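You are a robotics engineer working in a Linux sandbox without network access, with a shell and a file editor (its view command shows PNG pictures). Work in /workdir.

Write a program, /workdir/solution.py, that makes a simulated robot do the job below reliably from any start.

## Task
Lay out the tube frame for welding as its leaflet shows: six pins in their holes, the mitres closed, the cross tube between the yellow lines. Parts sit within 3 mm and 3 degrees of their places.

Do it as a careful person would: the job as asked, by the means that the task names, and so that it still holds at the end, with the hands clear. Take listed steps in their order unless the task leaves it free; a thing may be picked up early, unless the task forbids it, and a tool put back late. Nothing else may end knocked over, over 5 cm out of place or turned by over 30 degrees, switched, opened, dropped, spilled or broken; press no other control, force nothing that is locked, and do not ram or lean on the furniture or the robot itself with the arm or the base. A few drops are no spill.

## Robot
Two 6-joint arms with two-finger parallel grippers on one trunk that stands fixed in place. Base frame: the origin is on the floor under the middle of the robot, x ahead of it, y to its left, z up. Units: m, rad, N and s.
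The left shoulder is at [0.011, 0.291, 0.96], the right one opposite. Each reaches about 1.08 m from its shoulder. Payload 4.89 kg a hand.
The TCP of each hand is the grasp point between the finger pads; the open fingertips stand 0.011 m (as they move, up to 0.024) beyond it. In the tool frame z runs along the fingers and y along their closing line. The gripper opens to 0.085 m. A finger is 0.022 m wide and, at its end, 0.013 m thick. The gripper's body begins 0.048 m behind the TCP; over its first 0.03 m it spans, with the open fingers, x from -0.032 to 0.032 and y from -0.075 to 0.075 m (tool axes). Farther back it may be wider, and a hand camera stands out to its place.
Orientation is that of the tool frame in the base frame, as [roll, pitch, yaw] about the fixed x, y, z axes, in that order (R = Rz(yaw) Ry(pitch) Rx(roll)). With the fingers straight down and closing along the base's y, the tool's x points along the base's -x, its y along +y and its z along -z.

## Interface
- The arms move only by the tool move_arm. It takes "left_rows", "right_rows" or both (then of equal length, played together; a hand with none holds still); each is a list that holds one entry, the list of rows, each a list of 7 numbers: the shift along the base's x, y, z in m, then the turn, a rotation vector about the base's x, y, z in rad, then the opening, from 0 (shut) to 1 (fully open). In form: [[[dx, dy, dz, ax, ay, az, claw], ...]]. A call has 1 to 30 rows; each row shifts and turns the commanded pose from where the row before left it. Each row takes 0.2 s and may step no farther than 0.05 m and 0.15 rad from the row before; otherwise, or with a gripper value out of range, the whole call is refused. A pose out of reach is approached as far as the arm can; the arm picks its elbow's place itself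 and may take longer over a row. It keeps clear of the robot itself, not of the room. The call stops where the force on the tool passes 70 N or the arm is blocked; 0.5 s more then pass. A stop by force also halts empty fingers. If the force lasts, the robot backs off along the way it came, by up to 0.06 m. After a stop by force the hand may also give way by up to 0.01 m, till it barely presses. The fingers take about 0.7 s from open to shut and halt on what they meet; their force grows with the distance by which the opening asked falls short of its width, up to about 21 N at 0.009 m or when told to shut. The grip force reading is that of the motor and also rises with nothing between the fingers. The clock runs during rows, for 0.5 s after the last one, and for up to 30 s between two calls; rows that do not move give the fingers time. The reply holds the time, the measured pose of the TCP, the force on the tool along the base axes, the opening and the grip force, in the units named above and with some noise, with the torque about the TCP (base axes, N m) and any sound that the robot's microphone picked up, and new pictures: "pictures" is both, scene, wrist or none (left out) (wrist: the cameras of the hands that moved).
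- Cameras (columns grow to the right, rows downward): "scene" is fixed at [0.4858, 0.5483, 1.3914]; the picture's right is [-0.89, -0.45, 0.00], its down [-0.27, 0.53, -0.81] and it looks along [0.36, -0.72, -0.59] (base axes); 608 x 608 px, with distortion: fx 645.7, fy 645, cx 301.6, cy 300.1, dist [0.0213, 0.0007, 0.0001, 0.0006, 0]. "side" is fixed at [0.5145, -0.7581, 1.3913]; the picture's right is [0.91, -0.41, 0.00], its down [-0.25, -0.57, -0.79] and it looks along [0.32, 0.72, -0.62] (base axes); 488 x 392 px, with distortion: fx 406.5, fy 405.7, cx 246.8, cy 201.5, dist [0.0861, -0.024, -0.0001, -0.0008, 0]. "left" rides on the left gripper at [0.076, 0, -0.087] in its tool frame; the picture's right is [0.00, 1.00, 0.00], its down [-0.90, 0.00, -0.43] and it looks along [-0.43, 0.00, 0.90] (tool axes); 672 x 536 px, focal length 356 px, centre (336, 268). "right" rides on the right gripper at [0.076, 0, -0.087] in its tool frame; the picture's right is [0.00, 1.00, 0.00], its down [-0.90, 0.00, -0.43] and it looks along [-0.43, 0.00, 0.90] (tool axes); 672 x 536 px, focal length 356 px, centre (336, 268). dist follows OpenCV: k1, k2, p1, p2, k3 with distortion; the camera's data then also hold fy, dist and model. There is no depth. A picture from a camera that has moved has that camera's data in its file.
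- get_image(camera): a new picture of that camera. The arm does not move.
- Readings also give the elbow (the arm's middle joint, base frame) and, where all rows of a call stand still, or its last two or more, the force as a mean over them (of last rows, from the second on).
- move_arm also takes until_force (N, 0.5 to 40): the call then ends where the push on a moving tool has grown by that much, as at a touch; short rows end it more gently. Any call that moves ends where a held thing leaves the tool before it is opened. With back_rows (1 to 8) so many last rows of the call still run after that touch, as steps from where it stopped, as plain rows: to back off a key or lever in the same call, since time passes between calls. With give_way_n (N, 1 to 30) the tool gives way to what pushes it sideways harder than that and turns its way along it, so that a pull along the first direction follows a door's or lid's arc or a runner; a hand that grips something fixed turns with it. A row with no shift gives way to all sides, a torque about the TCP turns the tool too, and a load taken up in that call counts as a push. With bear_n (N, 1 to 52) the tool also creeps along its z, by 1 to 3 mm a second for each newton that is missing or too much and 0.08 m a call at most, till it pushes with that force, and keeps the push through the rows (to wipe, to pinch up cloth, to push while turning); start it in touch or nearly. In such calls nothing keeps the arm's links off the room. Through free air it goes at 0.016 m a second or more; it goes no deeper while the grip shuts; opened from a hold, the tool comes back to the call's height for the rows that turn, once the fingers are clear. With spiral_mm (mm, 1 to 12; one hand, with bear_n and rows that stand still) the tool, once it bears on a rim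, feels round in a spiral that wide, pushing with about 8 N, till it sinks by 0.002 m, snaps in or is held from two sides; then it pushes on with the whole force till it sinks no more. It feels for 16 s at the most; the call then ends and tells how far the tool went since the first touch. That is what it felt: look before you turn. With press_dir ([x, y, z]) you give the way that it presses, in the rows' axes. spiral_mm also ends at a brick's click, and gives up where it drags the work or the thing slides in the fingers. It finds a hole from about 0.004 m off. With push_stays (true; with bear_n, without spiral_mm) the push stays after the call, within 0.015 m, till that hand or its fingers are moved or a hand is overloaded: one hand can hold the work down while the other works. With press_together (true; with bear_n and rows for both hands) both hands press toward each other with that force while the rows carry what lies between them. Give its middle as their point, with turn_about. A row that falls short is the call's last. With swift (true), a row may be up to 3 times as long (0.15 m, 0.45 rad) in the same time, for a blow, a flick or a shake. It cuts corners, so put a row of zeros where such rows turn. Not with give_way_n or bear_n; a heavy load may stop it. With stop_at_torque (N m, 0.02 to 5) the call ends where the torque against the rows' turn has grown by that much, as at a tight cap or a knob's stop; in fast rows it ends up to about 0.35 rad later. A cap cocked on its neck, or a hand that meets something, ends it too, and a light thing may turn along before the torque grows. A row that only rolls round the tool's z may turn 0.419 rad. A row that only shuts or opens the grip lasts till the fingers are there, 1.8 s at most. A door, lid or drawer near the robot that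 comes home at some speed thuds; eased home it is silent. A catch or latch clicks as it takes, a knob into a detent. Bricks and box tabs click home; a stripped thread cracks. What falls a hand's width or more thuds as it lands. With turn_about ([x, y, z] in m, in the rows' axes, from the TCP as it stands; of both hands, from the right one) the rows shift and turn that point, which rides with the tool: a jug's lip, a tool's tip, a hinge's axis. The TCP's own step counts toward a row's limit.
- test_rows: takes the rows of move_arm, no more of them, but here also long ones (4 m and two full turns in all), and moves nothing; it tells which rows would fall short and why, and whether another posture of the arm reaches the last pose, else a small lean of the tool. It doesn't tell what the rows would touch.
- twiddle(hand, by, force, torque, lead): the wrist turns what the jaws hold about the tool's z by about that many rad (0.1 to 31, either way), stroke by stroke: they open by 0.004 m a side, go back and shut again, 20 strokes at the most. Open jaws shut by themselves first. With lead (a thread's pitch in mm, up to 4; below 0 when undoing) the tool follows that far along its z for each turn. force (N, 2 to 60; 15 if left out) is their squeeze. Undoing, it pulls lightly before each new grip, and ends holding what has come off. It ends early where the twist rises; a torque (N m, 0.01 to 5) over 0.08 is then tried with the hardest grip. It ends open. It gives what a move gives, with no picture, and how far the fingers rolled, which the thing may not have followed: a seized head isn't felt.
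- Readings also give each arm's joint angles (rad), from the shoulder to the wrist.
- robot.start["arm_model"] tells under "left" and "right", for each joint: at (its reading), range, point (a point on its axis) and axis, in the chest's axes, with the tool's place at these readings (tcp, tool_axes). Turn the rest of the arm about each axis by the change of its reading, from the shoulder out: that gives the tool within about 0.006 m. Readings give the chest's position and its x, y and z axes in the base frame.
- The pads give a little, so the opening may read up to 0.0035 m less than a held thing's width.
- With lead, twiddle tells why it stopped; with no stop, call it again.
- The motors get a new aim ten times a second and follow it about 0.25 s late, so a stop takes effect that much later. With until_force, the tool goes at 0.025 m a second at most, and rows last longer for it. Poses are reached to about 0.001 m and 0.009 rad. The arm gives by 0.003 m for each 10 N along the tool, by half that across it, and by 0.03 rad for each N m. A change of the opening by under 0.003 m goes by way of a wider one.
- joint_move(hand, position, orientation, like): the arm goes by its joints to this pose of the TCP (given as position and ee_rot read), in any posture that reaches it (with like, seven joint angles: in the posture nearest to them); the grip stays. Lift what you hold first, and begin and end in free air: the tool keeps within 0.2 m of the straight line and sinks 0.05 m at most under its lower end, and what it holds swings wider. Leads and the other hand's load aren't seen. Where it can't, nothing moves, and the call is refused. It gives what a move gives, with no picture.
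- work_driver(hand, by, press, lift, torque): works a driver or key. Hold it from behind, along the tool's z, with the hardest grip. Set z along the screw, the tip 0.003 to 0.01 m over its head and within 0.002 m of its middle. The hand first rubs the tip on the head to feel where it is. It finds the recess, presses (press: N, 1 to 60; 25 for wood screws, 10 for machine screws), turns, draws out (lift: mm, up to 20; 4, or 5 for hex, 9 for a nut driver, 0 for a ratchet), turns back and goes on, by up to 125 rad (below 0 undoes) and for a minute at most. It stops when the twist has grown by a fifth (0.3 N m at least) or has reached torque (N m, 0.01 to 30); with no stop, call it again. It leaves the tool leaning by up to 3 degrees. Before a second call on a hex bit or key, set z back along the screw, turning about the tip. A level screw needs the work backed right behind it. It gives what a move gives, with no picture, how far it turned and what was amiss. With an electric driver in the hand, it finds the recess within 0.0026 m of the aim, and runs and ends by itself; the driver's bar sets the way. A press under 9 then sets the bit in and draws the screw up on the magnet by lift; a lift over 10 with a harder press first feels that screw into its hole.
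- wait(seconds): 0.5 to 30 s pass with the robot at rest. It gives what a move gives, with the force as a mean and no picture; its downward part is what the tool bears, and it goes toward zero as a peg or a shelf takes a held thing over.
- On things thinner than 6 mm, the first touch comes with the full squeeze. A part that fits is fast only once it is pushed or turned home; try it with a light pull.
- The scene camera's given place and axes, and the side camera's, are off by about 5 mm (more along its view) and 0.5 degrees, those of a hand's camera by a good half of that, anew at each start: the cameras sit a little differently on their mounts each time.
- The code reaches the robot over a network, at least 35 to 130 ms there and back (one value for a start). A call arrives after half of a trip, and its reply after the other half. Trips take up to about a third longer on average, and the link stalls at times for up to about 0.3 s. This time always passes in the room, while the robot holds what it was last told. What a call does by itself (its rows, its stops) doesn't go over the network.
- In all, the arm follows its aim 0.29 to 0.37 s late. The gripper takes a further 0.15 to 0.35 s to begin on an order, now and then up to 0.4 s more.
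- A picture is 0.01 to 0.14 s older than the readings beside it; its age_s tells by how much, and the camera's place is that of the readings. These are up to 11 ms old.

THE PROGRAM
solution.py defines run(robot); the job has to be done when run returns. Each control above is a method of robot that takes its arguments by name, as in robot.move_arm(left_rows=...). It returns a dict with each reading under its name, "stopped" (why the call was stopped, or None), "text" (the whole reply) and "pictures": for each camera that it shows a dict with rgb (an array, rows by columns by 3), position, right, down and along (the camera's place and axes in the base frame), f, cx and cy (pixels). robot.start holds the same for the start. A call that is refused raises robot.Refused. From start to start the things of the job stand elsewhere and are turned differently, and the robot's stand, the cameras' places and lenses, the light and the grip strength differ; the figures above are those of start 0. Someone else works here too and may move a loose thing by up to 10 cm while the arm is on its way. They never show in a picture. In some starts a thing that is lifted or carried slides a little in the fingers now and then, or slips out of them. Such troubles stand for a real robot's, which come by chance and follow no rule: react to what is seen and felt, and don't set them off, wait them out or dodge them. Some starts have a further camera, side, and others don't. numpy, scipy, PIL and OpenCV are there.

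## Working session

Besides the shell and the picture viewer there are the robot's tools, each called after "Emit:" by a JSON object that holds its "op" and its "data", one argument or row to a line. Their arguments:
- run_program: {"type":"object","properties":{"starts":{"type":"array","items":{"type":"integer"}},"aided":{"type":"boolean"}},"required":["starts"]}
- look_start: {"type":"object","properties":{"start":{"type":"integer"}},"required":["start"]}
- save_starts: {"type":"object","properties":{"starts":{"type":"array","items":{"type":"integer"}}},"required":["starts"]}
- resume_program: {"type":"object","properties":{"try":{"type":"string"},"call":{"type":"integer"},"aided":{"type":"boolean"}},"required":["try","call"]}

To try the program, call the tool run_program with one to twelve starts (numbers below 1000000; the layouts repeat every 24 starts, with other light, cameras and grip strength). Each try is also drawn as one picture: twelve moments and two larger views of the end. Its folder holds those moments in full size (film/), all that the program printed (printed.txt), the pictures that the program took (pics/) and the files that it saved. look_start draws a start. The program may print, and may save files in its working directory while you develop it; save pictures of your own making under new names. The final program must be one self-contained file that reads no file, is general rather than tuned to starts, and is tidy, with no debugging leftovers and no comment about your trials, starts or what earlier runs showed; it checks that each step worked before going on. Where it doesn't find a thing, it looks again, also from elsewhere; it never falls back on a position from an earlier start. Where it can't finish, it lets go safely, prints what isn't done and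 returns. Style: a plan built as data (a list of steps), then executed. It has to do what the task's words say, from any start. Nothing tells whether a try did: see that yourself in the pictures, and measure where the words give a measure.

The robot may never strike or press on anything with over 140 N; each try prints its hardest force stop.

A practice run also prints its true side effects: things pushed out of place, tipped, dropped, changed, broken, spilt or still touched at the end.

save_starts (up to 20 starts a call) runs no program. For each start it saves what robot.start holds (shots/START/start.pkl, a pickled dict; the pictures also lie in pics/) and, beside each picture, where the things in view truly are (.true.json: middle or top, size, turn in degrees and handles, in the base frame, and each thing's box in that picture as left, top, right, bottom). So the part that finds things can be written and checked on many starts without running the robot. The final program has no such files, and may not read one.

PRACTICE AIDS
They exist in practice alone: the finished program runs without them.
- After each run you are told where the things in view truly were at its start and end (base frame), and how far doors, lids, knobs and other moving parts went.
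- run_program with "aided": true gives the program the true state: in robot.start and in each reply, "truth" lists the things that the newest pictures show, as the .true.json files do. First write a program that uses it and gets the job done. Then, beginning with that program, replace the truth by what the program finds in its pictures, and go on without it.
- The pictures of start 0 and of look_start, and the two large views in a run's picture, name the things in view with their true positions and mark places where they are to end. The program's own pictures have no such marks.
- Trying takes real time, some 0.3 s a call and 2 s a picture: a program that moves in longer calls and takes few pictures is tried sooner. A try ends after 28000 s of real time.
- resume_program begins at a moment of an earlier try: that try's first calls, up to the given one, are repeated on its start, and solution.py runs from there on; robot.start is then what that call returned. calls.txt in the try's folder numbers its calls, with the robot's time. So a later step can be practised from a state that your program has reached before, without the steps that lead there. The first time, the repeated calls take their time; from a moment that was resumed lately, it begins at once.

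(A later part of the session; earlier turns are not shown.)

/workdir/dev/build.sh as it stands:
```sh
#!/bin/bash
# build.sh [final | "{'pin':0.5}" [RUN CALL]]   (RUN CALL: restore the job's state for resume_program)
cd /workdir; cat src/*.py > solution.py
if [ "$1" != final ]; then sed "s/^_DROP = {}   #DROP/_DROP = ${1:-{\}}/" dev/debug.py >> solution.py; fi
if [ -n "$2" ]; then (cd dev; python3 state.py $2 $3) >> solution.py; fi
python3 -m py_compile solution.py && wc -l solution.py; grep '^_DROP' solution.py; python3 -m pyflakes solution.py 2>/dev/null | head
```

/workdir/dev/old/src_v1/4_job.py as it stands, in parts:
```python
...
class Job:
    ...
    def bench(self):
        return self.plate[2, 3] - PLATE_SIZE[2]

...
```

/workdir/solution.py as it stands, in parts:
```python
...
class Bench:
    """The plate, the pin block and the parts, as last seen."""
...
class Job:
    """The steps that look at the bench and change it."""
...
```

```bash
cd /workdir && cat src/3_arm*; sed -n 1,300p src/4_job*
```

```text
# ---------------------------------------------------------------- the arm

class Hand:
    """The right hand: what it can reach, and its newest reading.

    `load` is the part that it holds, in its own frame, and `grip` that part's width between the jaws."""

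    def __init__(self, robot):
        self.robot = robot
        model = robot.start["arm_model"]["right"]
        pivots, axes = np.array(model["point"]), np.array(model["axis"])
        flat = pivots - np.outer(pivots @ axes[1], axes[1])
        self.shoulder = pivots[0] + robot.start["chest position"]
        self.upper_arm, self.forearm = np.linalg.norm(flat[3:5] - flat[[1, 3]], axis=1)
        self.wrist_offset = (pivots[6] - pivots[0]) @ axes[1]
        self.wrist_link = (pivots[4] - pivots[6]) @ axes[5]
        self.hand_length = (model["tcp"] - pivots[4]) @ axes[6]
        self.roll_limit = model["range"][6][1]
        self.claw, self.load, self.grip = 1.0, None, 0.0
        self.floor = 0.85
        self.note(robot.start)

    def note(self, reading):
        self.reading, self.opening = reading, reading["right_opening"]
        self.lift = reading.get("right_mean force", reading["right_wrist_force"])[2]
        self.torque = np.array(reading["right_ft_torque"])
        self.tool = pose(reading["right_position"], Rotation.from_euler("xyz", reading["right_ee_rot"]).as_matrix())

    @property
    def held(self):
        """The load, in the base frame."""
        return self.load.at(self.tool @ self.load.frame)

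    def hold(self, part):
        self.load = part.at(inverse(self.tool) @ part.frame)

    # ---- reach

    def joints(self, frame):
        """For a pose: the shoulder's turn, the elbow's bend, the wrist's roll and points along the wrist's links."""
        wrist = frame[:3, 3] - self.hand_length * frame[:3, 2] - self.shoulder
        turn = heading(wrist) - np.arcsin(self.wrist_offset / max(np.hypot(*wrist[:2]), 0.2))
        side = np.array([-np.sin(turn), np.cos(turn), 0])
        link = unit(np.cross(frame[:3, 2], side))
        inner = wrist - self.wrist_offset * side - self.wrist_link * link
        bend = (inner @ inner - self.upper_arm ** 2 - self.forearm ** 2) / (2 * self.upper_arm * self.forearm)
        roll = np.arctan2(link @ frame[:3, 1], -link @ frame[:3, 0])
        links = np.vstack([wrist, inner + np.outer((-0.02, 0.03, 0.08, self.wrist_offset), side)])
        return turn, np.arccos(min(bend, 1)), roll, self.shoulder + links

    def reaches(self, frame):
        _, elbow, roll, links = self.joints(frame)
        square = abs(frame[:3, 2] @ np.cross(UP, unit(frame[:3, 3] - self.shoulder))) < 0.9
        return elbow > 0.36 and abs(roll) < self.roll_limit - 0.04 and links[:, 2].min() > self.floor - 0.038 and square

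    def aloft(self, frame):
        """The pose, raised till the hand and its load are above all that lies on the bench."""
        points = hand_points(JAW_SPAN / 2)
        if self.load:
            points = np.vstack([points, self.load.corners])
        lowest = min(apply(frame, points)[:, 2].min(), frame[2, 3] - 0.05)
        return shifted(frame, UP * max(self.floor - lowest, 0))

    def line_to(self, start, end):
        """Poses along the straight way, with the wrist rolling the way round that it can."""
        (turn0, _, roll0, _), (turn1, _, roll1, _) = self.joints(start), self.joints(end)
        shift, swing = end[:3, 3] - start[:3, 3], swing_between(start[:3, 2], end[:3, 2])
        twist = abs(roll1 - roll0 - turn1 + turn0)
        stride = 0.025 if self.load else 0.04
        count = int(max(np.linalg.norm(shift) / stride, np.hypot(np.linalg.norm(swing), twist) / 0.12)) + 1
        frames = []
        for share in np.arange(1, count) / count:
            frame = turned(shifted(start, shift * share), swing * share)
            frames.append(frame @ pose(turn=UP * (roll0 + (roll1 - roll0) * share - self.joints(frame)[2])))
        return frames + [end]

    # ---- moves

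    def play(self, frames, rest=2, picture=False, **options):
        """Move through the poses, setting out from the measured one. Gives whether a touch ended the move."""
        rows = []
        for start, end in zip([self.tool] + frames, frames):
            step = np.r_[end[:3, 3] - start[:3, 3], turn_between(start, end)]
            count = int(max(np.linalg.norm(step[:3]) / 0.049, np.linalg.norm(step[3:]) / 0.149)) + 1
            rows += [[*(step / count).tolist(), self.claw]] * count
        rows += [[0.0] * 6 + [self.claw]] * rest
        for first in range(0, len(rows), 30):
            wanted = "wrist" if picture and first + 30 >= len(rows) else "none"
            self.note(self.robot.move_arm(right_rows=[rows[first:first + 30]], pictures=wanted, **options))
            stop = self.reading["stopped"] or ""
            if self.load and (self.opening < self.grip - 0.005 or "left the tool" in stop):
                self.load = None
                raise Failed("the part slipped out of the fingers")
            if "left the tool" in stop:
                return self.play(frames, rest, picture, **options)
            if stop and not options:
                raise Failed(f"the arm {stop}")
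            if stop:
                return True
        return False

    def travel(self, end, picture=False):
        """Go up and across through free air, to this pose or to the lowest safe one above it."""
        start, end = self.aloft(self.tool), self.aloft(end)
        rise = [start, start] if start[2, 3] > self.tool[2, 3] + 0.005 else []
        self.play(rise + [self.aloft(frame) for frame in self.line_to(start, end)], picture=picture)
        if np.linalg.norm((end - self.tool)[:3, 3]) > 0.02 or np.linalg.norm(turn_between(self.tool, end)) > 0.1:
            raise Failed("the arm did not get where it was sent")

    def steer(self, end, force, step=0.005):
        """Go straight to a pose in short moves, each aimed anew. Gives whether a touch of this force came first."""
        way = end[:3, 3] - self.tool[:3, 3]
        count = max(round(np.linalg.norm(way) / step), 1)
        return any(self.play([shifted(end, -way * left / count)], until_force=force) for left in range(count)[::-1])

    def settle(self, end, tolerance):
        """Correct the pose till it is over `end` within the tolerance, which grows with each try."""
        for tries in range(8):
            miss = max(np.abs((end - self.tool)[:2, 3]).max(), 0.1 * abs(turn_between(self.tool, end)[2]))
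            if miss < tolerance * (1 + 0.2 * tries):
                return
            self.play([shifted(end, UP * 0.0015), end])

    def set_jaws(self, width, picture=False):
        self.claw = min(width / JAW_SPAN, 1.0)
        self.play([], rest=5, picture=picture)

    def park_other(self):
        """Take the left hand out of the way, to the side."""
        shift = np.array([0.42, 0.45, 1.10]) - self.robot.start["left_position"]
        count = int(np.linalg.norm(shift) / 0.045) + 1
        self.robot.move_arm(left_rows=[[[*(shift / count).tolist(), 0, 0, 0, 1]] * count])


def backed(tool, distance):
    """The pose that far out of a grip: upward, as nearly as the fingers' faces allow."""
    return shifted(tool, distance * unit(UP - tool[2, 1] * tool[:3, 1]))


# ---------------------------------------------------------------- choosing a grip

def pin_holds():
    """By the head: from above for an upright pin, and ever more from the side, with the finger tips just past
    its axis. A pin that lies hemmed in can be taken by its shank or by its two ends."""
    options = [(cost, pose(turn=attitude(0, lean * DEG)), 2 * PIN_RADIUS) for cost, lean in ((0, 35), (2, 39), (2, 30))]
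    for lean, shallow in itertools.product(np.array([45, 55, 65, 75, 90, 105, 120, 135, 150]) * DEG, (0, 0.003)):
        axes = attitude(0, lean)
        past = (0.0105 - FINGER_WIDTH / 2 * abs(np.cos(lean))) / np.sin(lean) - shallow
        depth = min(PIN_HEAD - 0.004 - past * np.cos(lean) - FINGER_WIDTH / 2 * np.sin(lean), 0.016)
        cost = 3 + 2 * abs(lean - 55 * DEG) + 600 * shallow
        options.append((cost, pose(-UP * depth - (FINGER_TIP - past) * axes[:, 2], axes), 2 * PIN_RADIUS))
    for flip, lean in itertools.product((0, np.pi), (0, 20, -20, 35, -35)):
        level = pose(turn=attitude(0, 90 * DEG)) @ pose(turn=UP * flip)
        leaning = pose(turn=(0, lean * DEG, 0)) @ pose(-UP * (FINGER_TIP - 0.006))
        options.append((9 + abs(lean) / 20, pose(-UP * (0.045 + abs(lean) * 1e-4)) @ level @ leaning, 2 * HOLE_RADIUS))
    for quarter, aside, back in itertools.product((90, -90), (0, 0.003, -0.003), (0.013, 0.016)):
        level = pose(-UP * PIN_LENGTH / 2, attitude(0, 90 * DEG)) @ pose(turn=UP * quarter * DEG)
        options.append((200 * abs(aside) + 600 * back, level @ pose((aside, 0, -back)), PIN_LENGTH))
    return options


def tube_holds(tube):
    """Across the tube with the pads over its middle, best with the camera right above a shorter tube's end."""
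    options, best_lean = [], 18 if tube.kind == "long" else 5
    for side, lean, gap, offset in itertools.product((0, np.pi), (-30, -19, -7, 5, 11, 18, 24, 30, 38, 46),
                                                     (0.003, 0.007, 0.010), (0, 0.022, -0.022, 0.04, -0.04)):
        cost = abs(lean - best_lean) / 8 + 3 * (lean < 0) + 500 * (gap - 0.003) + 200 * abs(offset)
        axes = attitude(0, lean * DEG)
        height = gap - TUBE_SIDE / 2 - FINGER_TIP * axes[2, 2] + FINGER_WIDTH / 2 * abs(axes[0, 2])
        hold = pose((offset - 0.016 * axes[0, 2], 0, height), axes)
        options.append((cost, rolled(tube.roll) @ pose(turn=UP * side) @ hold, TUBE_SIDE))
    return options


def holds(part):
    """Ways to hold a part, the cheapest first: (cost, the tool's pose in the part's frame, the width gripped)."""
    return sorted(pin_holds() if part.kind == "pin" else tube_holds(part), key=lambda option: option[0])


def alike(kind, frame):
    """The poses in which a part is placed just as at `frame`: (cost, pose)."""
    if kind == "pin":
        turns = [UP * angle * DEG for angle in range(0, 360, 10)]
    else:
        turns = [(0, 0, 0), (0, np.pi, 0)] + [UP * np.pi, (np.pi, 0, 0)] * (kind == "cross")
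    return [(0, frame @ pose(turn=turn)) for turn in turns]


def graspable(part):
    """The poses as which a part may be gripped; the closing jaws take out a small turn: (cost, pose)."""
    if part.kind == "pin":
        return alike("pin", part.frame)
    return [(abs(angle) / 4, turned(part.frame, UP * angle * DEG)) for angle in (0, 4, -4, 8, -8)]


def roomiest(tube, others):
    """The pose close to a tube's in which it keeps best clear of the others, seen from above."""
    shifts, options = level_grid((-0.006, -0.006), (0.0061, 0.0061), 0, 0.00025).reshape(-1, 3), []
    for angle in np.arange(-5, 6) * DEG:
        askew = tube.at(turned(tube.frame, UP * angle))
        sides = np.vstack([ring(8) @ part.frame[:3, :3].T for part in (tube, askew)])
        reach = (askew.corners @ sides.T).max(0) + shifts @ sides.T
        costs = 2 * np.linalg.norm(shifts, axis=1) + 0.1 * abs(angle)
        for other in others:
            costs += np.exp(-((other.corners @ sides.T).min(0) - reach).max(1) / 0.0006)
        options.append((costs.min(), shifted(askew.frame, shifts[costs.argmin()])))
    return min(options, key=lambda option: option[0])[1]


def sits_at(part, goal):
    """Whether a part is in this place, with a good margin."""
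    miss = inverse(goal) @ part.frame
    if part.kind == "pin":
        return part.level and np.linalg.norm(miss[:3, 3]) < 0.003
    facing = abs(miss[1, 1]) if part.kind == "cross" else miss[1, 1]
    limits = (0.0023, 0.0013 if part.kind == "long" else 0.0018, 0.002)
    return (np.abs(miss[:3, 3]) < limits).all() and abs(miss[0, 0]) > np.cos(1.3 * DEG) and facing > 0.98


# ---------------------------------------------------------------- what is where

class Bench:
    """The plate, the pin block and the parts, as last seen."""

    def __init__(self, plate):
        self.plate, self.level = plate, plate[2, 3] - PLATE_SIZE[2]
        self.block, self.parts = None, []

    def goal(self, target):
        if target in HOLES:
            return self.plate @ pose(HOLES[target] + UP * PIN_HEAD)
        x, y, turn = SLOTS[target]
        return self.plate @ pose((x, y, TUBE_SIDE / 2), UP * turn * DEG)

    def does(self, part, step):
        kind, target = step
        return part.kind == kind and sits_at(part, self.goal(target))

    def on_plate(self, part):
        return (np.abs(apply(inverse(self.plate), part.place)[:2]) < PLATE_SIZE[:2] / 2).all()

    def open_steps(self, plan):
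        return [step for step in plan if not any(self.does(part, step) for part in self.parts)]

    def spare(self):
        return [part for part in self.parts if not any(self.does(part, step) for step in PLAN)]

    def missing(self):
        """The kinds of which not all are accounted for."""
        wanted, known = [kind for kind, _ in PLAN], [part.kind for part in self.parts]
        return [kind for kind in ("pin", *TUBE_LENGTH) if known.count(kind) < wanted.count(kind)]

    def obstacles(self, but):
        plate = (self.plate @ pose(-UP * PLATE_SIZE[2] / 2), PLATE_SIZE / 2)
        top = (pose(UP * (self.level - 1)), np.array([9, 9, 1]))
        block = [] if self.block is None else [(self.block, BLOCK_SIZE / 2)]
        return [top, plate] + block + [box for part in self.parts if part is not but for box in part.boxes]

    def way_out(self, part):
        """The level direction in which a part soonest has room round it."""
        walls = [(frame, half) for frame, half in self.obstacles(part) if frame[2, 3] + half[2] > part.bottom + 0.006]
        home = apply(self.plate, (0, 0 if self.on_plate(part) else -0.25, 0))

        def room(way):
            gaps = np.array([clearance(part.spine + step * way, walls) for step in (0.01, 0.02)]).clip(None, 0.04)
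            return gaps.mean() + min(gaps.min(), part.width / 2) + 0.002 * way @ unit(home - part.place)

        return max(ring(24), key=room)

    def headroom(self):
        """The height above which nothing is in the way."""
        return max([self.plate[2, 3] + PIN_HEAD] + [part.corners[:, 2].max() for part in self.parts]) + 0.017

    def rests(self, part):
        """Free places in which to put a part down for a while: (cost, pose). A tube that lies on its side
        is laid across the two front pins, so that there is room for a finger under it."""
        if part.kind == "pin":
            spots = itertools.product((-0.025, -0.075, 0.025), (0, -0.05, 0.05), (180, 135, 225, 90, 270))
            options = [(abs(yaw - 180) / 45 + 10 * abs(y) + 10 * abs(x + 0.025),
                        pose((x, y, PIN_RADIUS), attitude(yaw * DEG, 90 * DEG)) @ pose(UP * PIN_HEAD / 2))
                       for x, y, yaw in spots]
        elif part.roll % 2:
            middle = (HOLES["B1"] + HOLES["E1"]) / 2 + UP * (PIN_HEAD + TUBE_SIDE / 2)
            options = [(abs(tilt) / 5, pose(middle, UP * yaw * DEG) @ pose(turn=(tilt * DEG, 0, 0)))
                       for yaw in (90, -90) for tilt in (15, -15, 22, -22)]
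        else:
            spots = itertools.product(np.arange(-0.46, -0.2, 0.02), (0, 180))
            options = [(-3 * y, pose((-0.03, y, TUBE_SIDE / 2 - PLATE_SIZE[2]), UP * yaw * DEG)) for y, yaw in spots]
            options += [(4, pose(UP * TUBE_SIDE / 2, UP * yaw * DEG)) for yaw in (90, -90)]
        options = [(cost, self.plate @ frame) for cost, frame in options]
        rise = UP * (part.place[2] - part.bottom - part.width / 2)
        unturned = [(cost + 20, pose(frame[:3, 3] + rise, part.frame[:3, :3])) for cost, frame in options]
        room = 0.014 if part.roll % 2 else FINGER_ROOM
        free = [(cost, frame) for cost, frame in options + unturned
                if all(other is part or other.distance(part.at(frame)) > room for other in self.parts)]
        return [(cost, same) for cost, frame in free for _, same in alike(part.kind, frame)]

    # ---- seeing

    def yellows(self, but=None):
        """The corners of the yellow lines and of the known pins."""
        lines = [apply(self.plate, box_points(line)) for line in YELLOW_LINES]
        return lines + [part.corners for part in self.parts if part.kind == "pin" and part is not but]

    def refit(self, views, part):
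        """The part as these views show it, at the height and tilt that it had; None if it is not there."""
        if part.kind == "pin" and not part.level:
            return fit_fallen_pin(views, part, self.yellows(part), flat=True)
        if part.kind == "pin":
            return fit_upright_pin(views, part.frame)
        reaches = (4, 2.5, 1.5) if len(views) > 1 else (7, 4, 2.5, 1.5)
        found = fit_tube(views, part, (0, 1, 5), reaches, extra=self.free_ends(part))
        return found if found.score > 0.55 else None

    def free_ends(self, tube):
        """The ends of a tube that neither meet another tube nor lie on one, and so have to show."""
        top, foot, _, edges = tube_outline(tube.kind, tube.roll, 0.010)
        others = [other.boxes[0] for other in self.parts if other is not tube and other.kind != "pin"]
        gaps = np.minimum(*(clearance(apply(tube.frame, points), others) for points in (top, foot)))
        return tuple(end for end in ENDS if np.median(gaps[edges == end]) > 0.003)

    def rested(self, views, part):
        """The part, set exactly level or upright if it is about so, at a height at which something bears it."""
        if part.level:
            return part
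        middle, top = part.boxes[0][0], self.plate[2, 3]
        heights = np.array([self.level, top, top + PIN_HEAD]) + part.width / 2
        if part.kind != "pin":
            tilt = swing_between((middle @ rolled(part.roll))[:3, 2], UP)
        elif abs(middle[2, 2]) < 0.7:
            tilt = swing_between(middle[:3, 2], middle[:3, 2] * [1, 1, 0])
        else:
            tilt = swing_between(middle[:3, 2], UP * np.sign(middle[2, 2]))
            heights = np.array([self.level, self.level + BLOCK_SIZE[2], top, top + PIN_SHANK]) + PIN_HEAD / 2
        gap = min(heights - middle[2, 3], key=abs)
        if np.linalg.norm(tilt) > 25 * DEG or abs(gap) > 0.006:
            return part
        guess = part.at(shifted(turned(middle, tilt), UP * gap) @ inverse(middle) @ part.frame)
        found = self.refit(views, guess)
        if part.kind == "pin" and guess.level:
            return part.at(found.frame) if found else Part("pin", guess.frame, part.score - 0.1)
        return part.at(found.frame) if found and found.score > part.score - 0.04 else part

    def possible(self, part):
        """Whether a part stays out of the bench and the plate, but for a pin that has its tip in a hole."""
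        ground = self.plate[2, 3] if self.on_plate(part) else self.level
        if part.kind != "pin" or abs(part.frame[2, 2]) < 0.8:
            return part.boxes[0][0][2, 3] > ground - 0.002
        tip = apply(inverse(self.plate) @ part.frame, -UP * PIN_LENGTH)
        in_hole = tip[2] < 0 and any(np.linalg.norm((tip - hole)[:2]) < 0.004 for hole in HOLES.values())
        return in_hole or part.bottom > ground - 0.005

    def add(self, found):
        for part in sorted(filter(self.possible, found), key=lambda part: -part.score):
            if part.kind in self.missing() and all(part.distance(other) > 0.015 for other in self.parts):
                self.parts.append(part)

    def follow(self, views, part):
        """The part as these views show it, or None if it is gone. A pin is in its hole till that is seen empty."""
        flanks = part.spine + box_points(np.outer([-0.01, 0.01], [1, 1, 1]))[:, None]
        views = [view for view in views if view.sees(flanks).mean(1).min() > 0.75 and view.scale(part.place) > 600]
        if len(views) < 2:
            return part
        if part.kind != "pin" or not part.level:
            found = self.refit(views, part)
            if found is None or part in self.spare():
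                return found
            moved = max(np.abs(view.pixels(found.corners) - view.pixels(part.corners)).max() for view in views)
            return found if moved > 2 else part
        if still_stands(views, part):
            return part
        hole = shifted(part.frame, -UP * PIN_HEAD)
        hidden = part not in self.spare() and all(open_hole(view, hole, 0.002) is None for view in views)
        return part if hidden else None

    def update(self, views, spot):
        """Check the known parts that these views show, then look in them for the missing ones."""
        self.parts = list(filter(None, [self.follow(views, part) for part in self.parts]))
        if "pin" in self.missing():
            pins = find_upright_pins(views, self.plate[2, 3] + PIN_HEAD)
            self.add([pin for pin in pins if any(sits_at(pin, self.goal(hole)) for hole in HOLES)])
            pins = find_upright_pins(views, self.level + BLOCK_SIZE[2] + PIN_HEAD)
            self.add([pin for pin in pins if not self.on_plate(pin)])
        if "pin" in self.missing():
            self.add([self.rested(views, pin) for pin in find_fallen_pins(views, spot, self.level, self.yellows())])
        self.place_block()
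        for level in (self.level, self.plate[2, 3], None):
            kinds = [kind for kind in self.missing() if kind != "pin"]
            if not kinds:
                break
            if level is None:
                lines = sloping_lines(views, self.level + TUBE_SIDE + np.arange(-0.003, 0.09, 0.003))
            else:
                lines = level_lines(views, level + TUBE_SIDE)
            pieces = strips(views, lines, [tube for tube in self.parts if tube.kind != "pin"])
            tubes = find_tubes(views, pieces, kinds, range(6) if level is None else (0, 1, 5))
            self.add([self.rested(views, tube) for tube in tubes])

    def place_block(self):
        """Work out where the pin block is from the row of pins in it."""
        top = self.level + BLOCK_SIZE[2] + PIN_HEAD
        row = np.array([part.place for part in self.parts if part.kind == "pin" and abs(part.place[2] - top) < 0.006])
        if len(row) == 6:
            along = np.linalg.svd(row - row.mean(0))[2][0]
            self.block = pose(row.mean(0) - UP * (PIN_HEAD + BLOCK_SIZE[2] / 2), UP * heading(along))


# ---------------------------------------------------------------- the job

class Job:
    """The steps that look at the bench and change it."""

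    def __init__(self, robot):
        self.hand, self.fix, self.bench = Hand(robot), np.zeros(9), None

    # ---- looking

    def view(self):
        return View(self.hand.reading["pictures"]["right"], self.hand.tool, self.hand.opening, self.fix)

    def look(self, point, offset, yaw=340):
        """A picture of a point from this offset, or from as near to there as the arm reaches."""
        homeward = unit((self.hand.shoulder - point) * [1, 1, 0])
        for back, turn in itertools.product(np.arange(0, 0.5, 0.02), (0, -12, -24, -36)):
            eye = point + offset + back * homeward
            frame = pose(eye, attitude((yaw + turn) * DEG, 0))
            frame = turned(frame, swing_between(frame[:3, :3] @ SIGHT, point - eye)) @ pose(-CAMERA[:3, 3])
            if self.hand.reaches(self.hand.aloft(frame)):
                self.hand.travel(frame, picture=True)
                return self.view()
        raise Failed("no view of that place is within reach")

    def locate_plate(self):
        """Find the plate, and calibrate the hand's camera on its holes."""
        self.hand.park_other()
        for lookout in LOOKOUTS:
            self.hand.travel(pose(lookout, attitude(np.pi, 0)), picture=True)
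            views = [self.view()]
```

```bash
cd /workdir && sed -n 300,625p src/4_job*
```

```text
            views = [self.view()]
            plate = find_plate(views[0])
            if plate is None:
                continue
            self.hand.floor = Bench(plate).headroom()
            views += [self.look(apply(plate, point), offset, yaw) for point, offset, yaw in CALIBRATION_VIEWS]
            plate, fix, agreed = calibrate(views, plate)
            if agreed:
                self.fix, self.bench = fix, Bench(plate)
                return
        raise Lost("the fixture plate was not found")

    def search(self, near=None, stretch=1.0):
        """Look round, first near the given place, till every part is accounted for."""
        bench = self.bench
        spots = [(apply(bench.plate, (x, y, 0)), stretch * height) for x, y, height in SEARCH_SPOTS]
        if near is not None:
            near = apply(bench.plate, apply(inverse(bench.plate), near).clip(*WORK_AREA))
            spots = [(near, 0.28)] + sorted(spots, key=lambda spot: np.linalg.norm(spot[0] - near))
        self.hand.claw = 1.0
        for spot, height in spots:
            aim = spot - np.array([0.16, 0, 0]) * height
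            bench.update([self.look(aim, height * standpoint + spot - aim) for standpoint in STANDPOINTS], spot)
            self.hand.floor = bench.headroom()
            if not bench.missing():
                return

    def search_harder(self, kind):
        """Look everywhere again, from other heights, till a further part turns up."""
        known = len(self.bench.parts)
        for stretch in (1.25, 0.9, 1.1):
            print(f"Looking from elsewhere for a {kind} part.")
            self.search(stretch=stretch)
            if len(self.bench.parts) > known:
                return
        raise Lost(f"no further {kind} part was found")

    # ---- planning

    def best_pose(self, part, frames, hold, jaws):
        """Of these (cost, pose) for a part, the cheapest for a hand so placed on it and so wide open: (cost, pose)."""
        hand, options = self.hand, []
        points, boxes = hand_points(jaws), self.bench.obstacles(part)
        roll_now = hand.joints(hand.tool)[2]
        for cost, frame in frames:
            tool = frame @ hold
            if hand.reaches(tool) and apply(tool, points)[:, 2].min() > self.bench.level:
                above = hand.aloft(tool)
                _, elbow, roll, _ = hand.joints(above)
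                if hand.reaches(above):
                    options.append((cost + 4 * max(0.7 - elbow, 0) + 0.3 * abs(roll - roll_now), frame))
        best = (np.inf, None)
        for cost, frame in sorted(options, key=lambda option: option[0]):
            if cost < best[0]:
                tool = frame @ hold
                wrist_gap = clearance(hand.joints(tool)[3], boxes).min() - WRIST_RADIUS
                gap = min(wrist_gap, clearance(apply(tool, points), boxes).min())
                if gap > 0.001:
                    gap = min(gap, clearance(apply(backed(tool, 0.02), points), boxes).min())
                cost += np.inf if gap < 0.001 else 1500 * max(0.0028 - gap, 0) + 200 * max(0.006 - gap, 0)
                best = min(best, (cost, frame), key=lambda option: option[0])
        return best

    def best_end(self, ends):
        """Of these (cost, pose) for the load, the cheapest pose, or None if the hand can take it to none."""
        hand = self.hand
        return self.best_pose(hand.load, ends, inverse(hand.load.frame), hand.grip + JAW_PLAY)[1]

    def best_grip(self, part, ends):
        """The cheapest way to take a part to one of these (cost, pose): (hold, width, tool pose to pick it) or None."""
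        best, best_cost = None, np.inf
        for cost, hold, width in holds(part):
            if cost < best_cost:
                pick_cost, frame = self.best_pose(part, graspable(part), hold, width + JAW_PLAY)
                if cost + pick_cost < best_cost:
                    cost += pick_cost + self.best_pose(part, ends, hold, width + JAW_PLAY)[0]
                    if cost < best_cost:
                        best, best_cost = (hold, width, frame @ hold), cost
        return best

    # ---- handling

    def pick(self, part, ends):
        """Take a part so that it can go to one of these (cost, pose). Gives whether there was a grip for that."""
        hand, bench = self.hand, self.bench
        way = self.best_grip(part, ends)
        if way is None:
            return False
        hold, hand.grip, tool = way
        grip = inverse(part.frame) @ tool
        hand.claw = (hand.grip + JAW_PLAY) / JAW_SPAN
        hand.travel(backed(tool, 0.035), picture=True)
        bench.parts.remove(part)
        for distance in (0.035, 0.008):
            part = bench.refit([self.view()], part)
            if part is None:
                raise Failed("the part is no longer where it was")
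            if hand.play([backed(part.frame @ grip, distance)], picture=distance > 0.01, until_force=8):
                raise Failed("the fingers met something on their way down")
        hand.steer(part.frame @ grip, 8)
        if np.linalg.norm((part.frame @ grip - hand.tool)[:3, 3]) > 0.004:
            raise Failed("the fingers met something on their way down")
        hand.set_jaws(0, picture=True)
        if abs(hand.opening - hand.grip) > 0.003:
            hand.set_jaws(hand.opening + JAW_PLAY)
            raise Failed("the jaws did not close on the part")
        frame = inverse(hand.tool) @ part.frame @ grip @ inverse(hold)
        frame = turned(frame, swing_between(frame[:3, :3] @ hold[:3, 1], (0, 1, 0)))
        hand.load = part.at(shifted(frame, (0, -apply(frame @ hold, (0, 0, 0.012))[1], 0)))
        if part.kind != "pin":
            hand.hold(fit_tube([self.view()], hand.held, (0, 1, 5), (7, 4, 2.5, 1.5)))
        hand.steer(shifted(hand.tool, UP * 0.025), 15, step=0.012)
        return True

    def check_hold(self):
        """See whether the load has slid or turned in the fingers."""
        hand, view, held = self.hand, self.view(), self.hand.held
        if held.kind == "pin":
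            if unit(view.eye - held.place) @ held.frame[:3, 2] > np.cos(15 * DEG):
                hand.hold(fit_top(view, held.frame) or held)
            return
        pads = hand.tool @ pose(UP * 0.012)
        starts = [pads @ pose(turn=(0, angle * DEG, 0)) @ inverse(pads) @ held.frame for angle in (0, 12, -12, 24, -24)]
        fits = [fit_tube([view], held.at(start), (0, 1, 2, 4, 5), (12, 7, 4, 2.5, 1.5)) for start in starts]
        best = max(fits, key=lambda fit: fit.score - 0.15 * np.linalg.norm(turn_between(held.frame, fit.frame)))
        if np.linalg.norm(turn_between(held.frame, best.frame)) < 4.5 * DEG and abs(best.place - held.place)[2] < 0.004:
            best = fit_tube([view], held, (0, 1, 5), (7, 4, 2.5, 1.5))
        hand.hold(best)

    def carry(self, ends):
        """Take the load to above the best of these (cost, pose). Gives that pose."""
        frame = self.best_end(ends)
        if frame is None:
            raise Failed("the hand cannot get the part there")
        self.hand.travel(frame @ inverse(self.hand.load.frame), picture=True)
        return frame

    def release(self):
        """Open the jaws and draw the hand back. Gives the part as it was held."""
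        hand, part = self.hand, self.hand.held
        hand.load = None
        hand.set_jaws(hand.grip + JAW_PLAY + 0.012 * abs(hand.tool[2, 1]))
        hand.play([backed(hand.tool, 0.035)])
        hand.travel(hand.tool, picture=True)
        return part

    def seat_pin(self, goal):
        """Push the held pin into its hole, feeling round for it if need be. Gives whether it went in.

        A pin that has slid down in the fingers is home while the hand is still higher than planned."""
        hand = self.hand
        tool = goal @ inverse(hand.load.frame)
        above, entered = shifted(tool, UP * (PIN_SHANK + 0.006)), tool[2, 3] + PIN_SHANK - 0.005
        if not hand.play([above], until_force=6):
            hand.settle(above, 0.0007)
            hand.play([shifted(tool, -UP * 0.008)], until_force=12)
        if hand.tool[2, 3] > entered:
            hand.play([], rest=3, bear_n=12, spiral_mm=7, press_dir=(-UP).tolist())
        for force in (12, 20):
            if tool[2, 3] + 0.0015 < hand.tool[2, 3] < entered:
                hand.play([shifted(hand.tool, -UP * 0.02)], until_force=force)
        return hand.tool[2, 3] < entered

    def seat_tube(self, goal):
        """Lower the held tube into its slot, moving it away from an end that catches. Gives whether it went in."""
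        hand = self.hand
        entry = roomiest(hand.load.at(goal), self.bench.parts)
        tool, height, aside = entry @ inverse(hand.load.frame), PIN_HEAD + 0.010, 0.0
        hand.play([shifted(tool, UP * height)], until_force=4)
        hand.settle(shifted(tool, UP * height), 0.0007)
        lift, torque = hand.lift, hand.torque
        for _ in range(30):
            caught = hand.lift > lift + 1.1
            if hand.tool[2, 3] < tool[2, 3] + (0.008 if caught else 0.002):
                hand.play([shifted(hand.tool, -UP * 0.014)], until_force=8)
                return True
            if caught:
                aside += 0.0008 * np.sign((hand.torque - torque) @ entry[:3, 1])
            else:
                height -= 0.003
            if abs(aside) > 0.005:
                break
            hand.play([shifted(tool, UP * height + aside * entry[:3, 0])], rest=3)
        return False

    def true_up(self, goal):
        """Slide the held tube, which lies on the plate, to its exact place."""
        hand = self.hand
        hand.play([], picture=True)
        held = hand.held
        lying = turned(held.frame, swing_between(held.frame[:3, 2], goal[:3, 2]))
        lying = held.at(shifted(lying, UP * (goal[2, 3] - lying[2, 3])))
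        hand.hold(fit_tube([self.view()], lying, (0, 1, 5), (7, 4, 2.5, 1.5)))
        tool = goal @ inverse(hand.load.frame)
        if np.linalg.norm((tool - hand.tool)[:2, 3]) > 0.005:
            hand.play([shifted(partway(hand.tool, tool, 0.7), UP * 0.001)])
        hand.settle(tool, 0.0004)

    def put(self, goal):
        """Put the load in its place, and see that it is there."""
        hand, kind = self.hand, self.hand.load.kind
        seat = self.seat_pin if kind == "pin" else self.seat_tube
        for _ in range(3):
            self.carry(alike(kind, goal))
            self.check_hold()
            goal = self.best_end(alike(kind, goal))
            if goal is None:
                raise Failed("the part has turned too far in the fingers")
            hand.travel(goal @ inverse(hand.load.frame))
            if seat(goal):
                break
        else:
            raise Failed("the part does not go in")
        if kind != "pin":
            self.true_up(goal)
        part = self.release().at(goal)
        found = self.bench.refit([self.view()], part)
        if found or kind != "pin":
            self.bench.parts.append(found or part)
        if not found or not sits_at(found, goal):
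            raise Failed("the part does not sit where it should")

    def put_aside(self, rests):
        """Put the load down in the best of these (cost, pose), and look where it has come to lie."""
        hand = self.hand
        tool = self.carry(rests) @ inverse(hand.load.frame)
        if not hand.play([shifted(tool, UP * 0.012)], until_force=4):
            hand.steer(shifted(tool, -UP * 0.006), 4)
        self.search(self.release().place)

    def let_go(self):
        """Put down what is held, if anything, and raise the hand."""
        hand = self.hand
        if hand.load:
            rest = self.best_end(self.bench.rests(hand.held))
            try:
                if rest is not None:
                    hand.travel(rest @ inverse(hand.load.frame))
                hand.play([shifted(hand.tool, UP * (self.bench.level - hand.tool[2, 3]))], until_force=4)
                self.release()
            except Failed as why:
                print(why)
        hand.play([backed(hand.tool, 0.03)])
        hand.travel(hand.tool)

    def drag(self, part):
        """Press on a part with the shut fingers' lowest edge and draw it a little way toward more room."""
        hand, way = self.hand, self.bench.way_out(part)
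        top = part.boxes[0][0][:3, 3] + UP * part.width / 2
        tools = []
        for yaw, lean, lead in itertools.product(range(0, 360, 10), (0, 12, -12, 24, 36, 48), (0, 0.003)):
            edge = pose((np.sign(lean) * 0.01, 0, -FINGER_TIP))
            tools.append((abs(lean) / 8 + 500 * lead, pose(top + lead * way, attitude(yaw * DEG, lean * DEG)) @ edge))
        _, tool = self.best_pose(part, tools, pose(), 0.0)
        if tool is None:
            raise Failed("the fingers cannot get at the part")
        hand.claw = 0.0
        hand.travel(tool)
        hand.play([shifted(tool, UP * 0.015)], until_force=4)
        if hand.steer(shifted(tool, -UP * 0.004), 2, step=0.01):
            steps = np.linspace(0.1, 1, 10) * (0.018 if part.kind == "pin" else 0.03)
            hand.play([shifted(hand.tool, step * way) for step in steps], bear_n=6, press_dir=(-UP).tolist())
        hand.play([shifted(hand.tool, UP * 0.03)])
        self.search(part.place)

    def lay(self, kind, target):
        """Make one move toward a step: put a part in its place, or else move one that is in the way or lies badly."""
        bench, goal = self.bench, self.bench.goal(target)
        spare, awkward = bench.spare(), []
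        for part in sorted(spare, key=lambda part: np.linalg.norm(part.place - goal[:3, 3])):
            if part.kind == kind:
                in_the_way = [other for other in spare
                              if other is not part and (other.covers(part) or other.crowds(part.at(goal)))]
                if not in_the_way and self.pick(part, alike(kind, goal)):
                    return self.put(goal)
                awkward.append(max(in_the_way or [part], key=lambda other: other.place[2]))
        if not awkward:
            return self.search_harder(kind)
        beside = [other for other in spare if other.kind != "pin" and 0 < other.distance(awkward[0]) < FINGER_ROOM]
        for part in awkward[:1] + beside:
            rests = bench.rests(part)
            if self.pick(part, rests):
                return self.put_aside(rests)
        return self.drag(awkward[0])

    def complete(self, plan):
        """Work at the first open step of the plan till none is left. After a mishap, look round first."""
        mishap = None
        for _ in range(12):
            try:
                if mishap is not None:
                    self.let_go()
                    self.search(mishap)
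                steps, mishap = self.bench.open_steps(plan), None
                if not steps:
                    return
                self.lay(*steps[0])
            except Failed as why:
                print(f"Looking again, because {why}.")
                mishap = self.hand.tool[:3, 3]
        raise Failed("a step keeps going wrong")

    def check_all(self):
        """Look the whole layout over, and mend what is out of place."""
        for _ in range(3):
            self.search(self.bench.plate[:3, 3])
            if not self.bench.open_steps(PLAN):
                return
            self.complete(PLAN)


def run(robot):
    job = Job(robot)
    try:
        job.locate_plate()
        job.search()
        for count in range(len(PLAN)):
            job.complete(PLAN[:count + 1])
        job.check_all()
    except (Failed, Lost, robot.Refused) as why:
        print(f"Giving up, because {why}.")
        with contextlib.suppress(Failed, robot.Refused):
            job.let_go()
    left = job.bench.open_steps(PLAN) if job.bench else PLAN
    names = ", ".join(f"{kind} at {target}" for kind, target in left)
    print(f"Not done: {names}." if left else "The frame is laid out.")
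```

```bash
cd /workdir && sed -n 75,200p src/2_vision*
```

```text
def is_steel(rgb):
    return (rgb[..., 1] < 1.09 * rgb[..., 0] + 3) & (rgb.max(-1) > 32) & ~is_brass(rgb)


def peak(values):
    """The place of each row's highest value, finer than a whole step, and that value."""
    rows = np.arange(len(values))
    index = values[:, 1:-1].argmax(1) + 1
    before, top, after = (values[rows, index + k] for k in (-1, 0, 1))
    shift = 0.5 * (before - after) / np.minimum(before - 2 * top + after, -1e-9)
    return index + np.clip(shift, -1, 1), np.where(top >= np.maximum(before, after), top, 0)


def fit_circle(view, frame, radius, reach, sign):
    """The circle near `frame`'s origin, in its plane, at which the red rises (sign 1) or falls outward.

    Gives its middle, its radius and the share of its rim that was found, or None."""
    spokes, step = ring(36), 1e-4
    radii = radius + np.arange(-reach, reach, step)
    points = apply(frame, spokes[:, None] * radii[:, None])
    slope = sign * ndimage.gaussian_filter1d(view.colours(points)[..., 0], 3, axis=1, order=1)
    index, height = peak(slope)
    rim = spokes * (radii[0] + index * step)[:, None]
    seen = view.sees(apply(frame, rim))
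    rim = rim[(height > 0.25) & seen, :2]
    if len(rim) < 14:
        return None
    fit = least_squares(lambda x: np.linalg.norm(rim - x[:2], axis=1) - x[2], [0, 0, radius],
                        loss="cauchy", f_scale=2e-4, x_scale=1e-3)
    return apply(frame, [fit.x[0], fit.x[1], 0]), fit.x[2], (np.abs(fit.fun) < 4e-4).sum() / max(seen.sum(), 28)


# ---- the plate

def find_plate(view):
    """The plate's pose (origin in the middle of its top) from its grid of holes, or None."""
    step, holes = 0.002, np.array(list(HOLES.values()))
    best, best_score = None, 0.42
    for level in np.arange(0.72, 0.85, 0.01):
        grid = level_grid((0.4, -0.7), (1.2, 0.7), level, step)
        red = np.log(view.colours(grid)[..., 0].clip(0) + 12)
        around = cv2.morphologyEx(red, cv2.MORPH_CLOSE, np.ones((13, 13)))
        dark = cv2.GaussianBlur(np.minimum(around - red, 1.0), (0, 0), 1.5)
        dark -= cv2.GaussianBlur(dark, (0, 0), 8)
        padded = np.pad(dark, 90)
        for yaw in np.arange(-45, 45, 2) * DEG:
            cells = (apply(pose(turn=UP * yaw), holes)[:, :2] / step).round().astype(int) + 90
            score = sum(padded[i:i + dark.shape[0], j:j + dark.shape[1]] for i, j in cells) / len(cells)
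            if score.max() > best_score:
                best_score = score.max()
                best = pose(grid[np.unravel_index(score.argmax(), score.shape)], UP * yaw)
    return best


def open_hole(view, frame, reach):
    """The middle of the plate's hole near `frame`, or None if its rim does not show clearly."""
    found = fit_circle(view, frame, HOLE_RADIUS, reach, 1)
    return found[0] if found and found[2] > 0.8 and abs(found[1] - HOLE_RADIUS) < 7e-4 else None


def hole_pixels(view, plate, reach):
    """The holes whose rims show clearly: their places on the plate and in the picture."""
    shifts = level_grid((-0.016, -0.016), (0.016, 0.016), 0, 0.0005).reshape(-1, 1, 3)
    insides = np.vstack([hole + ring(8) * 0.9 * HOLE_RADIUS for hole in HOLES.values()])
    plate = shifted(plate, shifts[view.colours(apply(plate, insides) + shifts)[..., 0].sum(1).argmin(), 0])
    places, pixels = [], []
    for hole in HOLES.values():
        middle = open_hole(view, plate @ pose(hole), reach)
        if middle is not None:
            places.append(hole)
            pixels.append(view.pixels(middle))
    return np.reshape(places, (-1, 3)), np.reshape(pixels, (-1, 2))


def calibrate(views, plate):
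    """Fit the plate's pose and the hand camera's correction to the holes in several views.

    Gives both, and whether every view agrees with them."""
    fix, spread = np.zeros(9), np.array([0.004] * 3 + [0.006] * 3 + [0.006, 1.5, 1.5])

    def misses(x):
        return [(view.correct(x[4:]).pixels(apply(pose(x[:3], UP * x[3]), places)) - pixels).ravel()
                for view, (places, pixels) in zip(views, seen)]

    for reach in (0.006, 0.004, 0.002):
        seen = [hole_pixels(view.correct(fix), plate, reach) for view in views]
        x = least_squares(lambda x: np.concatenate(misses(x) + [0.4 * x[4:] / spread]),
                          np.r_[plate[:3, 3], heading(plate[:, 0]), fix], loss="soft_l1", f_scale=0.3, x_scale="jac").x
        plate, fix = pose(x[:3], UP * x[3]), x[4:]
    return plate, fix, all(len(row) >= 12 and np.median(np.abs(row)) < 0.7 for row in misses(x))


# ---- pins

def is_plain(view, frame):
    """Whether a round face is even in colour. That of a pin on its head has the shank in its middle."""
    points = apply(frame, ring(24)[:, None] * np.arange(0.001, 0.0096, 0.0005)[:, None])
    colours = view.colours(points)[view.sees(points)]
    if len(colours) < 50:
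        return False
    dark, bright = np.percentile(colours, (5, 90), axis=0)
    return dark[0] > 0.5 * bright[0] or dark[2] > 0.15 * bright[2]


def fit_top(view, frame):
    """The pin whose round top is near `frame`, or None."""
    for reach in (0.006, 0.003):
        found = fit_circle(view, frame, PIN_RADIUS - 0.001, reach, -1)
        if found is None:
            return None
        middle, radius, share = found
        frame = pose(middle, frame[:3, :3])
    rim = apply(frame, ring(24)[:, None] * np.array([0.010, 0.0115, 0.0125])[:, None])
    brass = is_brass(view.colours(rim)).any(1).mean()
    fits = share > 0.45 and brass > 0.3 and 0.0105 < radius < 0.0139
    return Part("pin", frame, share) if fits and is_plain(view, frame) else None


def fit_upright_pin(views, frame):
    """The upright pin near `frame` on which the views agree, or None."""
    pins = [pin for pin in (fit_top(view, frame) for view in views) if pin]
    if len(pins) < min(len(views), 2):
        return None
    places = np.array([pin.place for pin in pins])
```

```bash
cd /workdir && cat dev/debug.py dev/state.py; ls; ls tries 2>/dev/null | tail -20
```

```text
# ================= development logging (not part of the program) =================
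import pickle as _pickle, sys as _sys, traceback as _tb, time as _time, random as _random
_run, _LOG, _JOB = run, [], []
_DROP = {}   #DROP
_dropped = set()
class _Spy:
    def __init__(s, robot): s.r=robot; s.start=robot.start; s.Refused=robot.Refused; s.n=0; s.rnd=_random.Random(str(robot.start['right_position'])+str(_DROP))
    def __getattr__(s, name):
        def call(**k):
            st=[f for f in _tb.extract_stack()[:-1] if f.name not in ('play','run','<module>','call','g','<genexpr>','<listcomp>')]
            names=[f.name for f in st]; fake=False
            J=_JOB[0] if _JOB else None
            if name=='move_arm' and J and J.hand.load and 'carry' in names and 'right_rows' in k:
                rows=k['right_rows'][0]; key=tuple(J.bench.open_steps(PLAN)[:1])
                moving=[i for i,r in enumerate(rows) if abs(r[0])+abs(r[1])>1e-3]
                if len(moving)>3 and key not in _dropped:
                    _dropped.add(key)
                    if s.rnd.random()<_DROP.get(J.hand.load.kind,0):
                        i=s.rnd.choice(moving); rows=[list(r) for r in rows[:i+4]]
                        for r in rows[i:]: r[6]=J.hand.load.width/JAW_SPAN+0.1
                        k['right_rows']=[rows[:28]+[[0]*6+[rows[-1][6]]]*2]; k['pictures']='wrist'; fake=True
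            t0=_time.time(); r=getattr(s.r,name)(**k); s.n+=1
            if fake: r=dict(r,stopped='DEV the held thing left the tool')
            e={a:b for a,b in r.items() if a not in('pictures',) and not a.startswith(('left_','chest'))}
            e['pictures']={c:{a:b for a,b in p.items() if a!='rgb'} for c,p in r.get('pictures',{}).items()}
            e.update(n=s.n,name=name,args=k,where=[f'{f.name}:{f.lineno}' for f in st[-4:]],wall=(t0,_time.time()))
            if J and J.hand.load: e['load']=J.hand.load.frame.copy()
            _LOG.append(e); return r
        return call
def _note(tag,**k): _LOG.append(dict(note=tag,**k))
def _wrap(cls,name):
    f=getattr(cls,name)
    def g(self,*a,**k):
        J=_JOB[0]; t0=_time.time(); before=_plain(J.bench.parts) if name=='update' else None
        try: out=f(self,*a,**k)
        except Exception as ex:
            _note(name,args=[_plain(x) for x in a] if name in('lay',) else [],error=repr(ex)); raise
        if name=='refit' and len(a[0])>1: return out
        _note(name,args=[_plain(x) for x in a] if name in('lay','update') else [],out=_plain(J.hand.load) if name in('pick','check_hold') else _plain(out),plate=J.bench and J.bench.plate,block=J.bench and J.bench.block,fix=J.fix,before=before,
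              loose=_plain(J.bench.parts) if name in('update','lay') else None,took=_time.time()-t0); return out
    setattr(cls,name,g)
def _plain(x):
    if isinstance(x,Part): return dict(vars(x))
    if isinstance(x,View): return 'view'
    if isinstance(x,(list,tuple)): return [_plain(y) for y in x]
    return x
for _c in (Job,Bench):
    for _n in ('locate_plate','update','refit','pick','check_hold','lay','drag'):
        if hasattr(_c,_n): _wrap(_c,_n)
_init=Job.__init__
def _i(self,robot): _init(self,robot); _JOB[:]=[self]
Job.__init__=_i
def run(robot):
    try: _run(_Spy(robot))
    finally:
        st={a:b for a,b in robot.start.items() if a!='pictures'}
        _pickle.dump([st]+_LOG,open('log.pkl','wb'))
from lib import *
import base64
def state(run,upto):
    st,L=load(run); n=0; S=None
    for e in L:
        n=e.get('n',n)
        if n>upto: break
        if e.get('loose') is not None: S=e
    return st,S
def jobof(run,upto):
    st,S=state(run,upto)
    class R: start=dict(st)
    j=Job(R); j.fix=S['fix']; j.bench=Bench(S['plate']); j.bench.block=S['block']; j.bench.parts=[Part(p['kind'],p['frame'],p['score']) for p in S['loose']]; j.hand.floor=j.bench.headroom()
    return j
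if __name__=='__main__':
    st,S=state(sys.argv[1],int(sys.argv[2]))
    d=dict(start={k:v for k,v in st.items() if k in('arm_model','chest position')},fix=S['fix'].tolist(),plate=S['plate'].tolist(),block=None if S['block'] is None else S['block'].tolist(),parts=[(p['kind'],p['frame'].tolist()) for p in S['loose']])
    import json
    print("import json as _json\n_ST=_json.loads(%r)"%json.dumps(d,default=lambda a:np.asarray(a).tolist()))
    print('''def _lp(self):
    self.fix=np.array(_ST['fix']); self.bench=Bench(np.array(_ST['plate'])); self.bench.block=_ST['block'] and np.array(_ST['block'])
    self.bench.parts=[Part(k,np.array(f)) for k,f in _ST['parts']]; self.hand.floor=self.bench.headroom()
    _note('locate_plate',args=[],out=None,plate=self.bench.plate,fix=self.fix)
    s=self.search
    def first(near=None,stretch=1):
        self.search=s
        s(self.hand.tool[:3,3])
    self.search=first
Job.locate_plate=_lp
_run2=run
def run(robot):
    robot.start=dict(robot.start,**_ST['start']); _run2(robot)''')
__pycache__
dev
pics
runs
shots
solution.py
src
start0
```

```bash
cd /workdir && ls runs | tail -20; cd dev; python3 log.py 026_start124 0 400 notes 2>/dev/null | grep -i "lay" | cut -c1-150 | head -20; tail -5 ../runs/026_start124/calls.txt
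```

```text
024_start46
024_start47
024_start48
024_start52
024_start53
024_start54
025_start47
026_start124
026_start125
026_start126
026_start127
026_start128
026_start129
026_start130
026_start131
026_start132
026_start133
026_start134
026_start135
027_start126
28   # lay pin B1 -> None 
46   # lay pin E1 -> None 
61   # lay pin F2 -> None 
76   # lay pin A4 -> None 
90   # lay pin B5 -> None 
105   # lay pin E5 -> None 
135   # lay long row 5 -> None 
165   # lay long row 1 -> None 
198   # lay short column A -> None 
232   # lay short column F -> None 
263   # lay cross yellow lines -> None 
262 592.5 s move_arm
263 594.2 s move_arm
264 596.4 s move_arm
265 598.4 s move_arm
266 600.6 s move_arm
```

```bash
cd /workdir && dev/build.sh "{}" 026_start124 232 && cat >> solution.py <<'EOF'

_add=Bench.add
def _blind(self,found): _add(self,[p for p in found if p.kind!='cross'])
Bench.add=_blind
_lp0=Job.locate_plate
def _lp1(self):
    _lp0(self); self.bench.parts=[p for p in self.bench.parts if p.kind!='cross']
Job.locate_plate=_lp1
EOF
python3 -m py_compile solution.py && echo ok
```

```text
1562 solution.py
_DROP = {}
ok
```

Emit:
{"op": "resume_program", "data": {
  "try": "026_start124",
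  "call": 232
}}

```text
start 124: the program ran to its end; ended at 1346 s after 115 calls; force stops 0; side effects: none; picture: runs/028_start124/film.png
truly, at the start (base frame, m): locating pin middle [0.938, -0.154, 0.77], turned -85.0 degrees; locating pin middle [0.942, -0.208, 0.77], turned -85.0 degrees; locating pin middle [0.947, -0.262, 0.77], turned -85.0 degrees; locating pin middle [0.951, -0.315, 0.77], turned -85.0 degrees; locating pin middle [0.956, -0.369, 0.77], turned -85.0 degrees; locating pin middle [0.96, -0.423, 0.77], turned -85.0 degrees; long mitred tube middle [0.716, -0.145, 0.75], turned -174.0 degrees; short mitred tube middle [0.715, -0.204, 0.75], turned 172.0 degrees; short mitred tube middle [0.81, -0.358, 0.75], turned 22.0 degrees; long mitred tube middle [0.73, -0.437, 0.75], turned 1.0 degrees; cross tube middle [0.679, -0.268, 0.75], turned 4.0 degrees; new roll middle [0.766, 0.405, 0.758], turned -90.0 degrees
truly, at the end (base frame, m): locating pin middle [0.686, 0.16, 0.786], turned -56.0 degrees; locating pin middle [0.686, 0.01, 0.786], turned -65.0 degrees; locating pin middle [0.736, -0.04, 0.786], turned -66.0 degrees; locating pin middle [0.836, 0.21, 0.786], turned -56.0 degrees; locating pin middle [0.886, 0.16, 0.786], turned -15.0 degrees; locating pin middle [0.886, 0.01, 0.786], turned -56.0 degrees; long mitred tube middle [0.863, 0.086, 0.792], turned 90.0 degrees; short mitred tube middle [0.786, 0.186, 0.792], turned -179.0 degrees; short mitred tube middle [0.786, -0.015, 0.792], turned 1.0 degrees; long mitred tube middle [0.71, 0.086, 0.792], turned -89.0 degrees; cross tube middle [0.679, -0.268, 0.75], turned 4.0 degrees; welder lid middle [0.51, -0.972, 1.048], turned to -0.0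 degrees (shut 0.0, open 100.0)
truly, parts that move: welder lid turns from 0 (shut) to 100 (open) degrees: -0 at the start, -0 to -0 on the way, -0 at the end
Looking from elsewhere for a cross part.
Looking from elsewhere for a cross part.
Looking from elsewhere for a cross part.
Giving up, because no further cross part was found.
Not done: cross at yellow lines.
```

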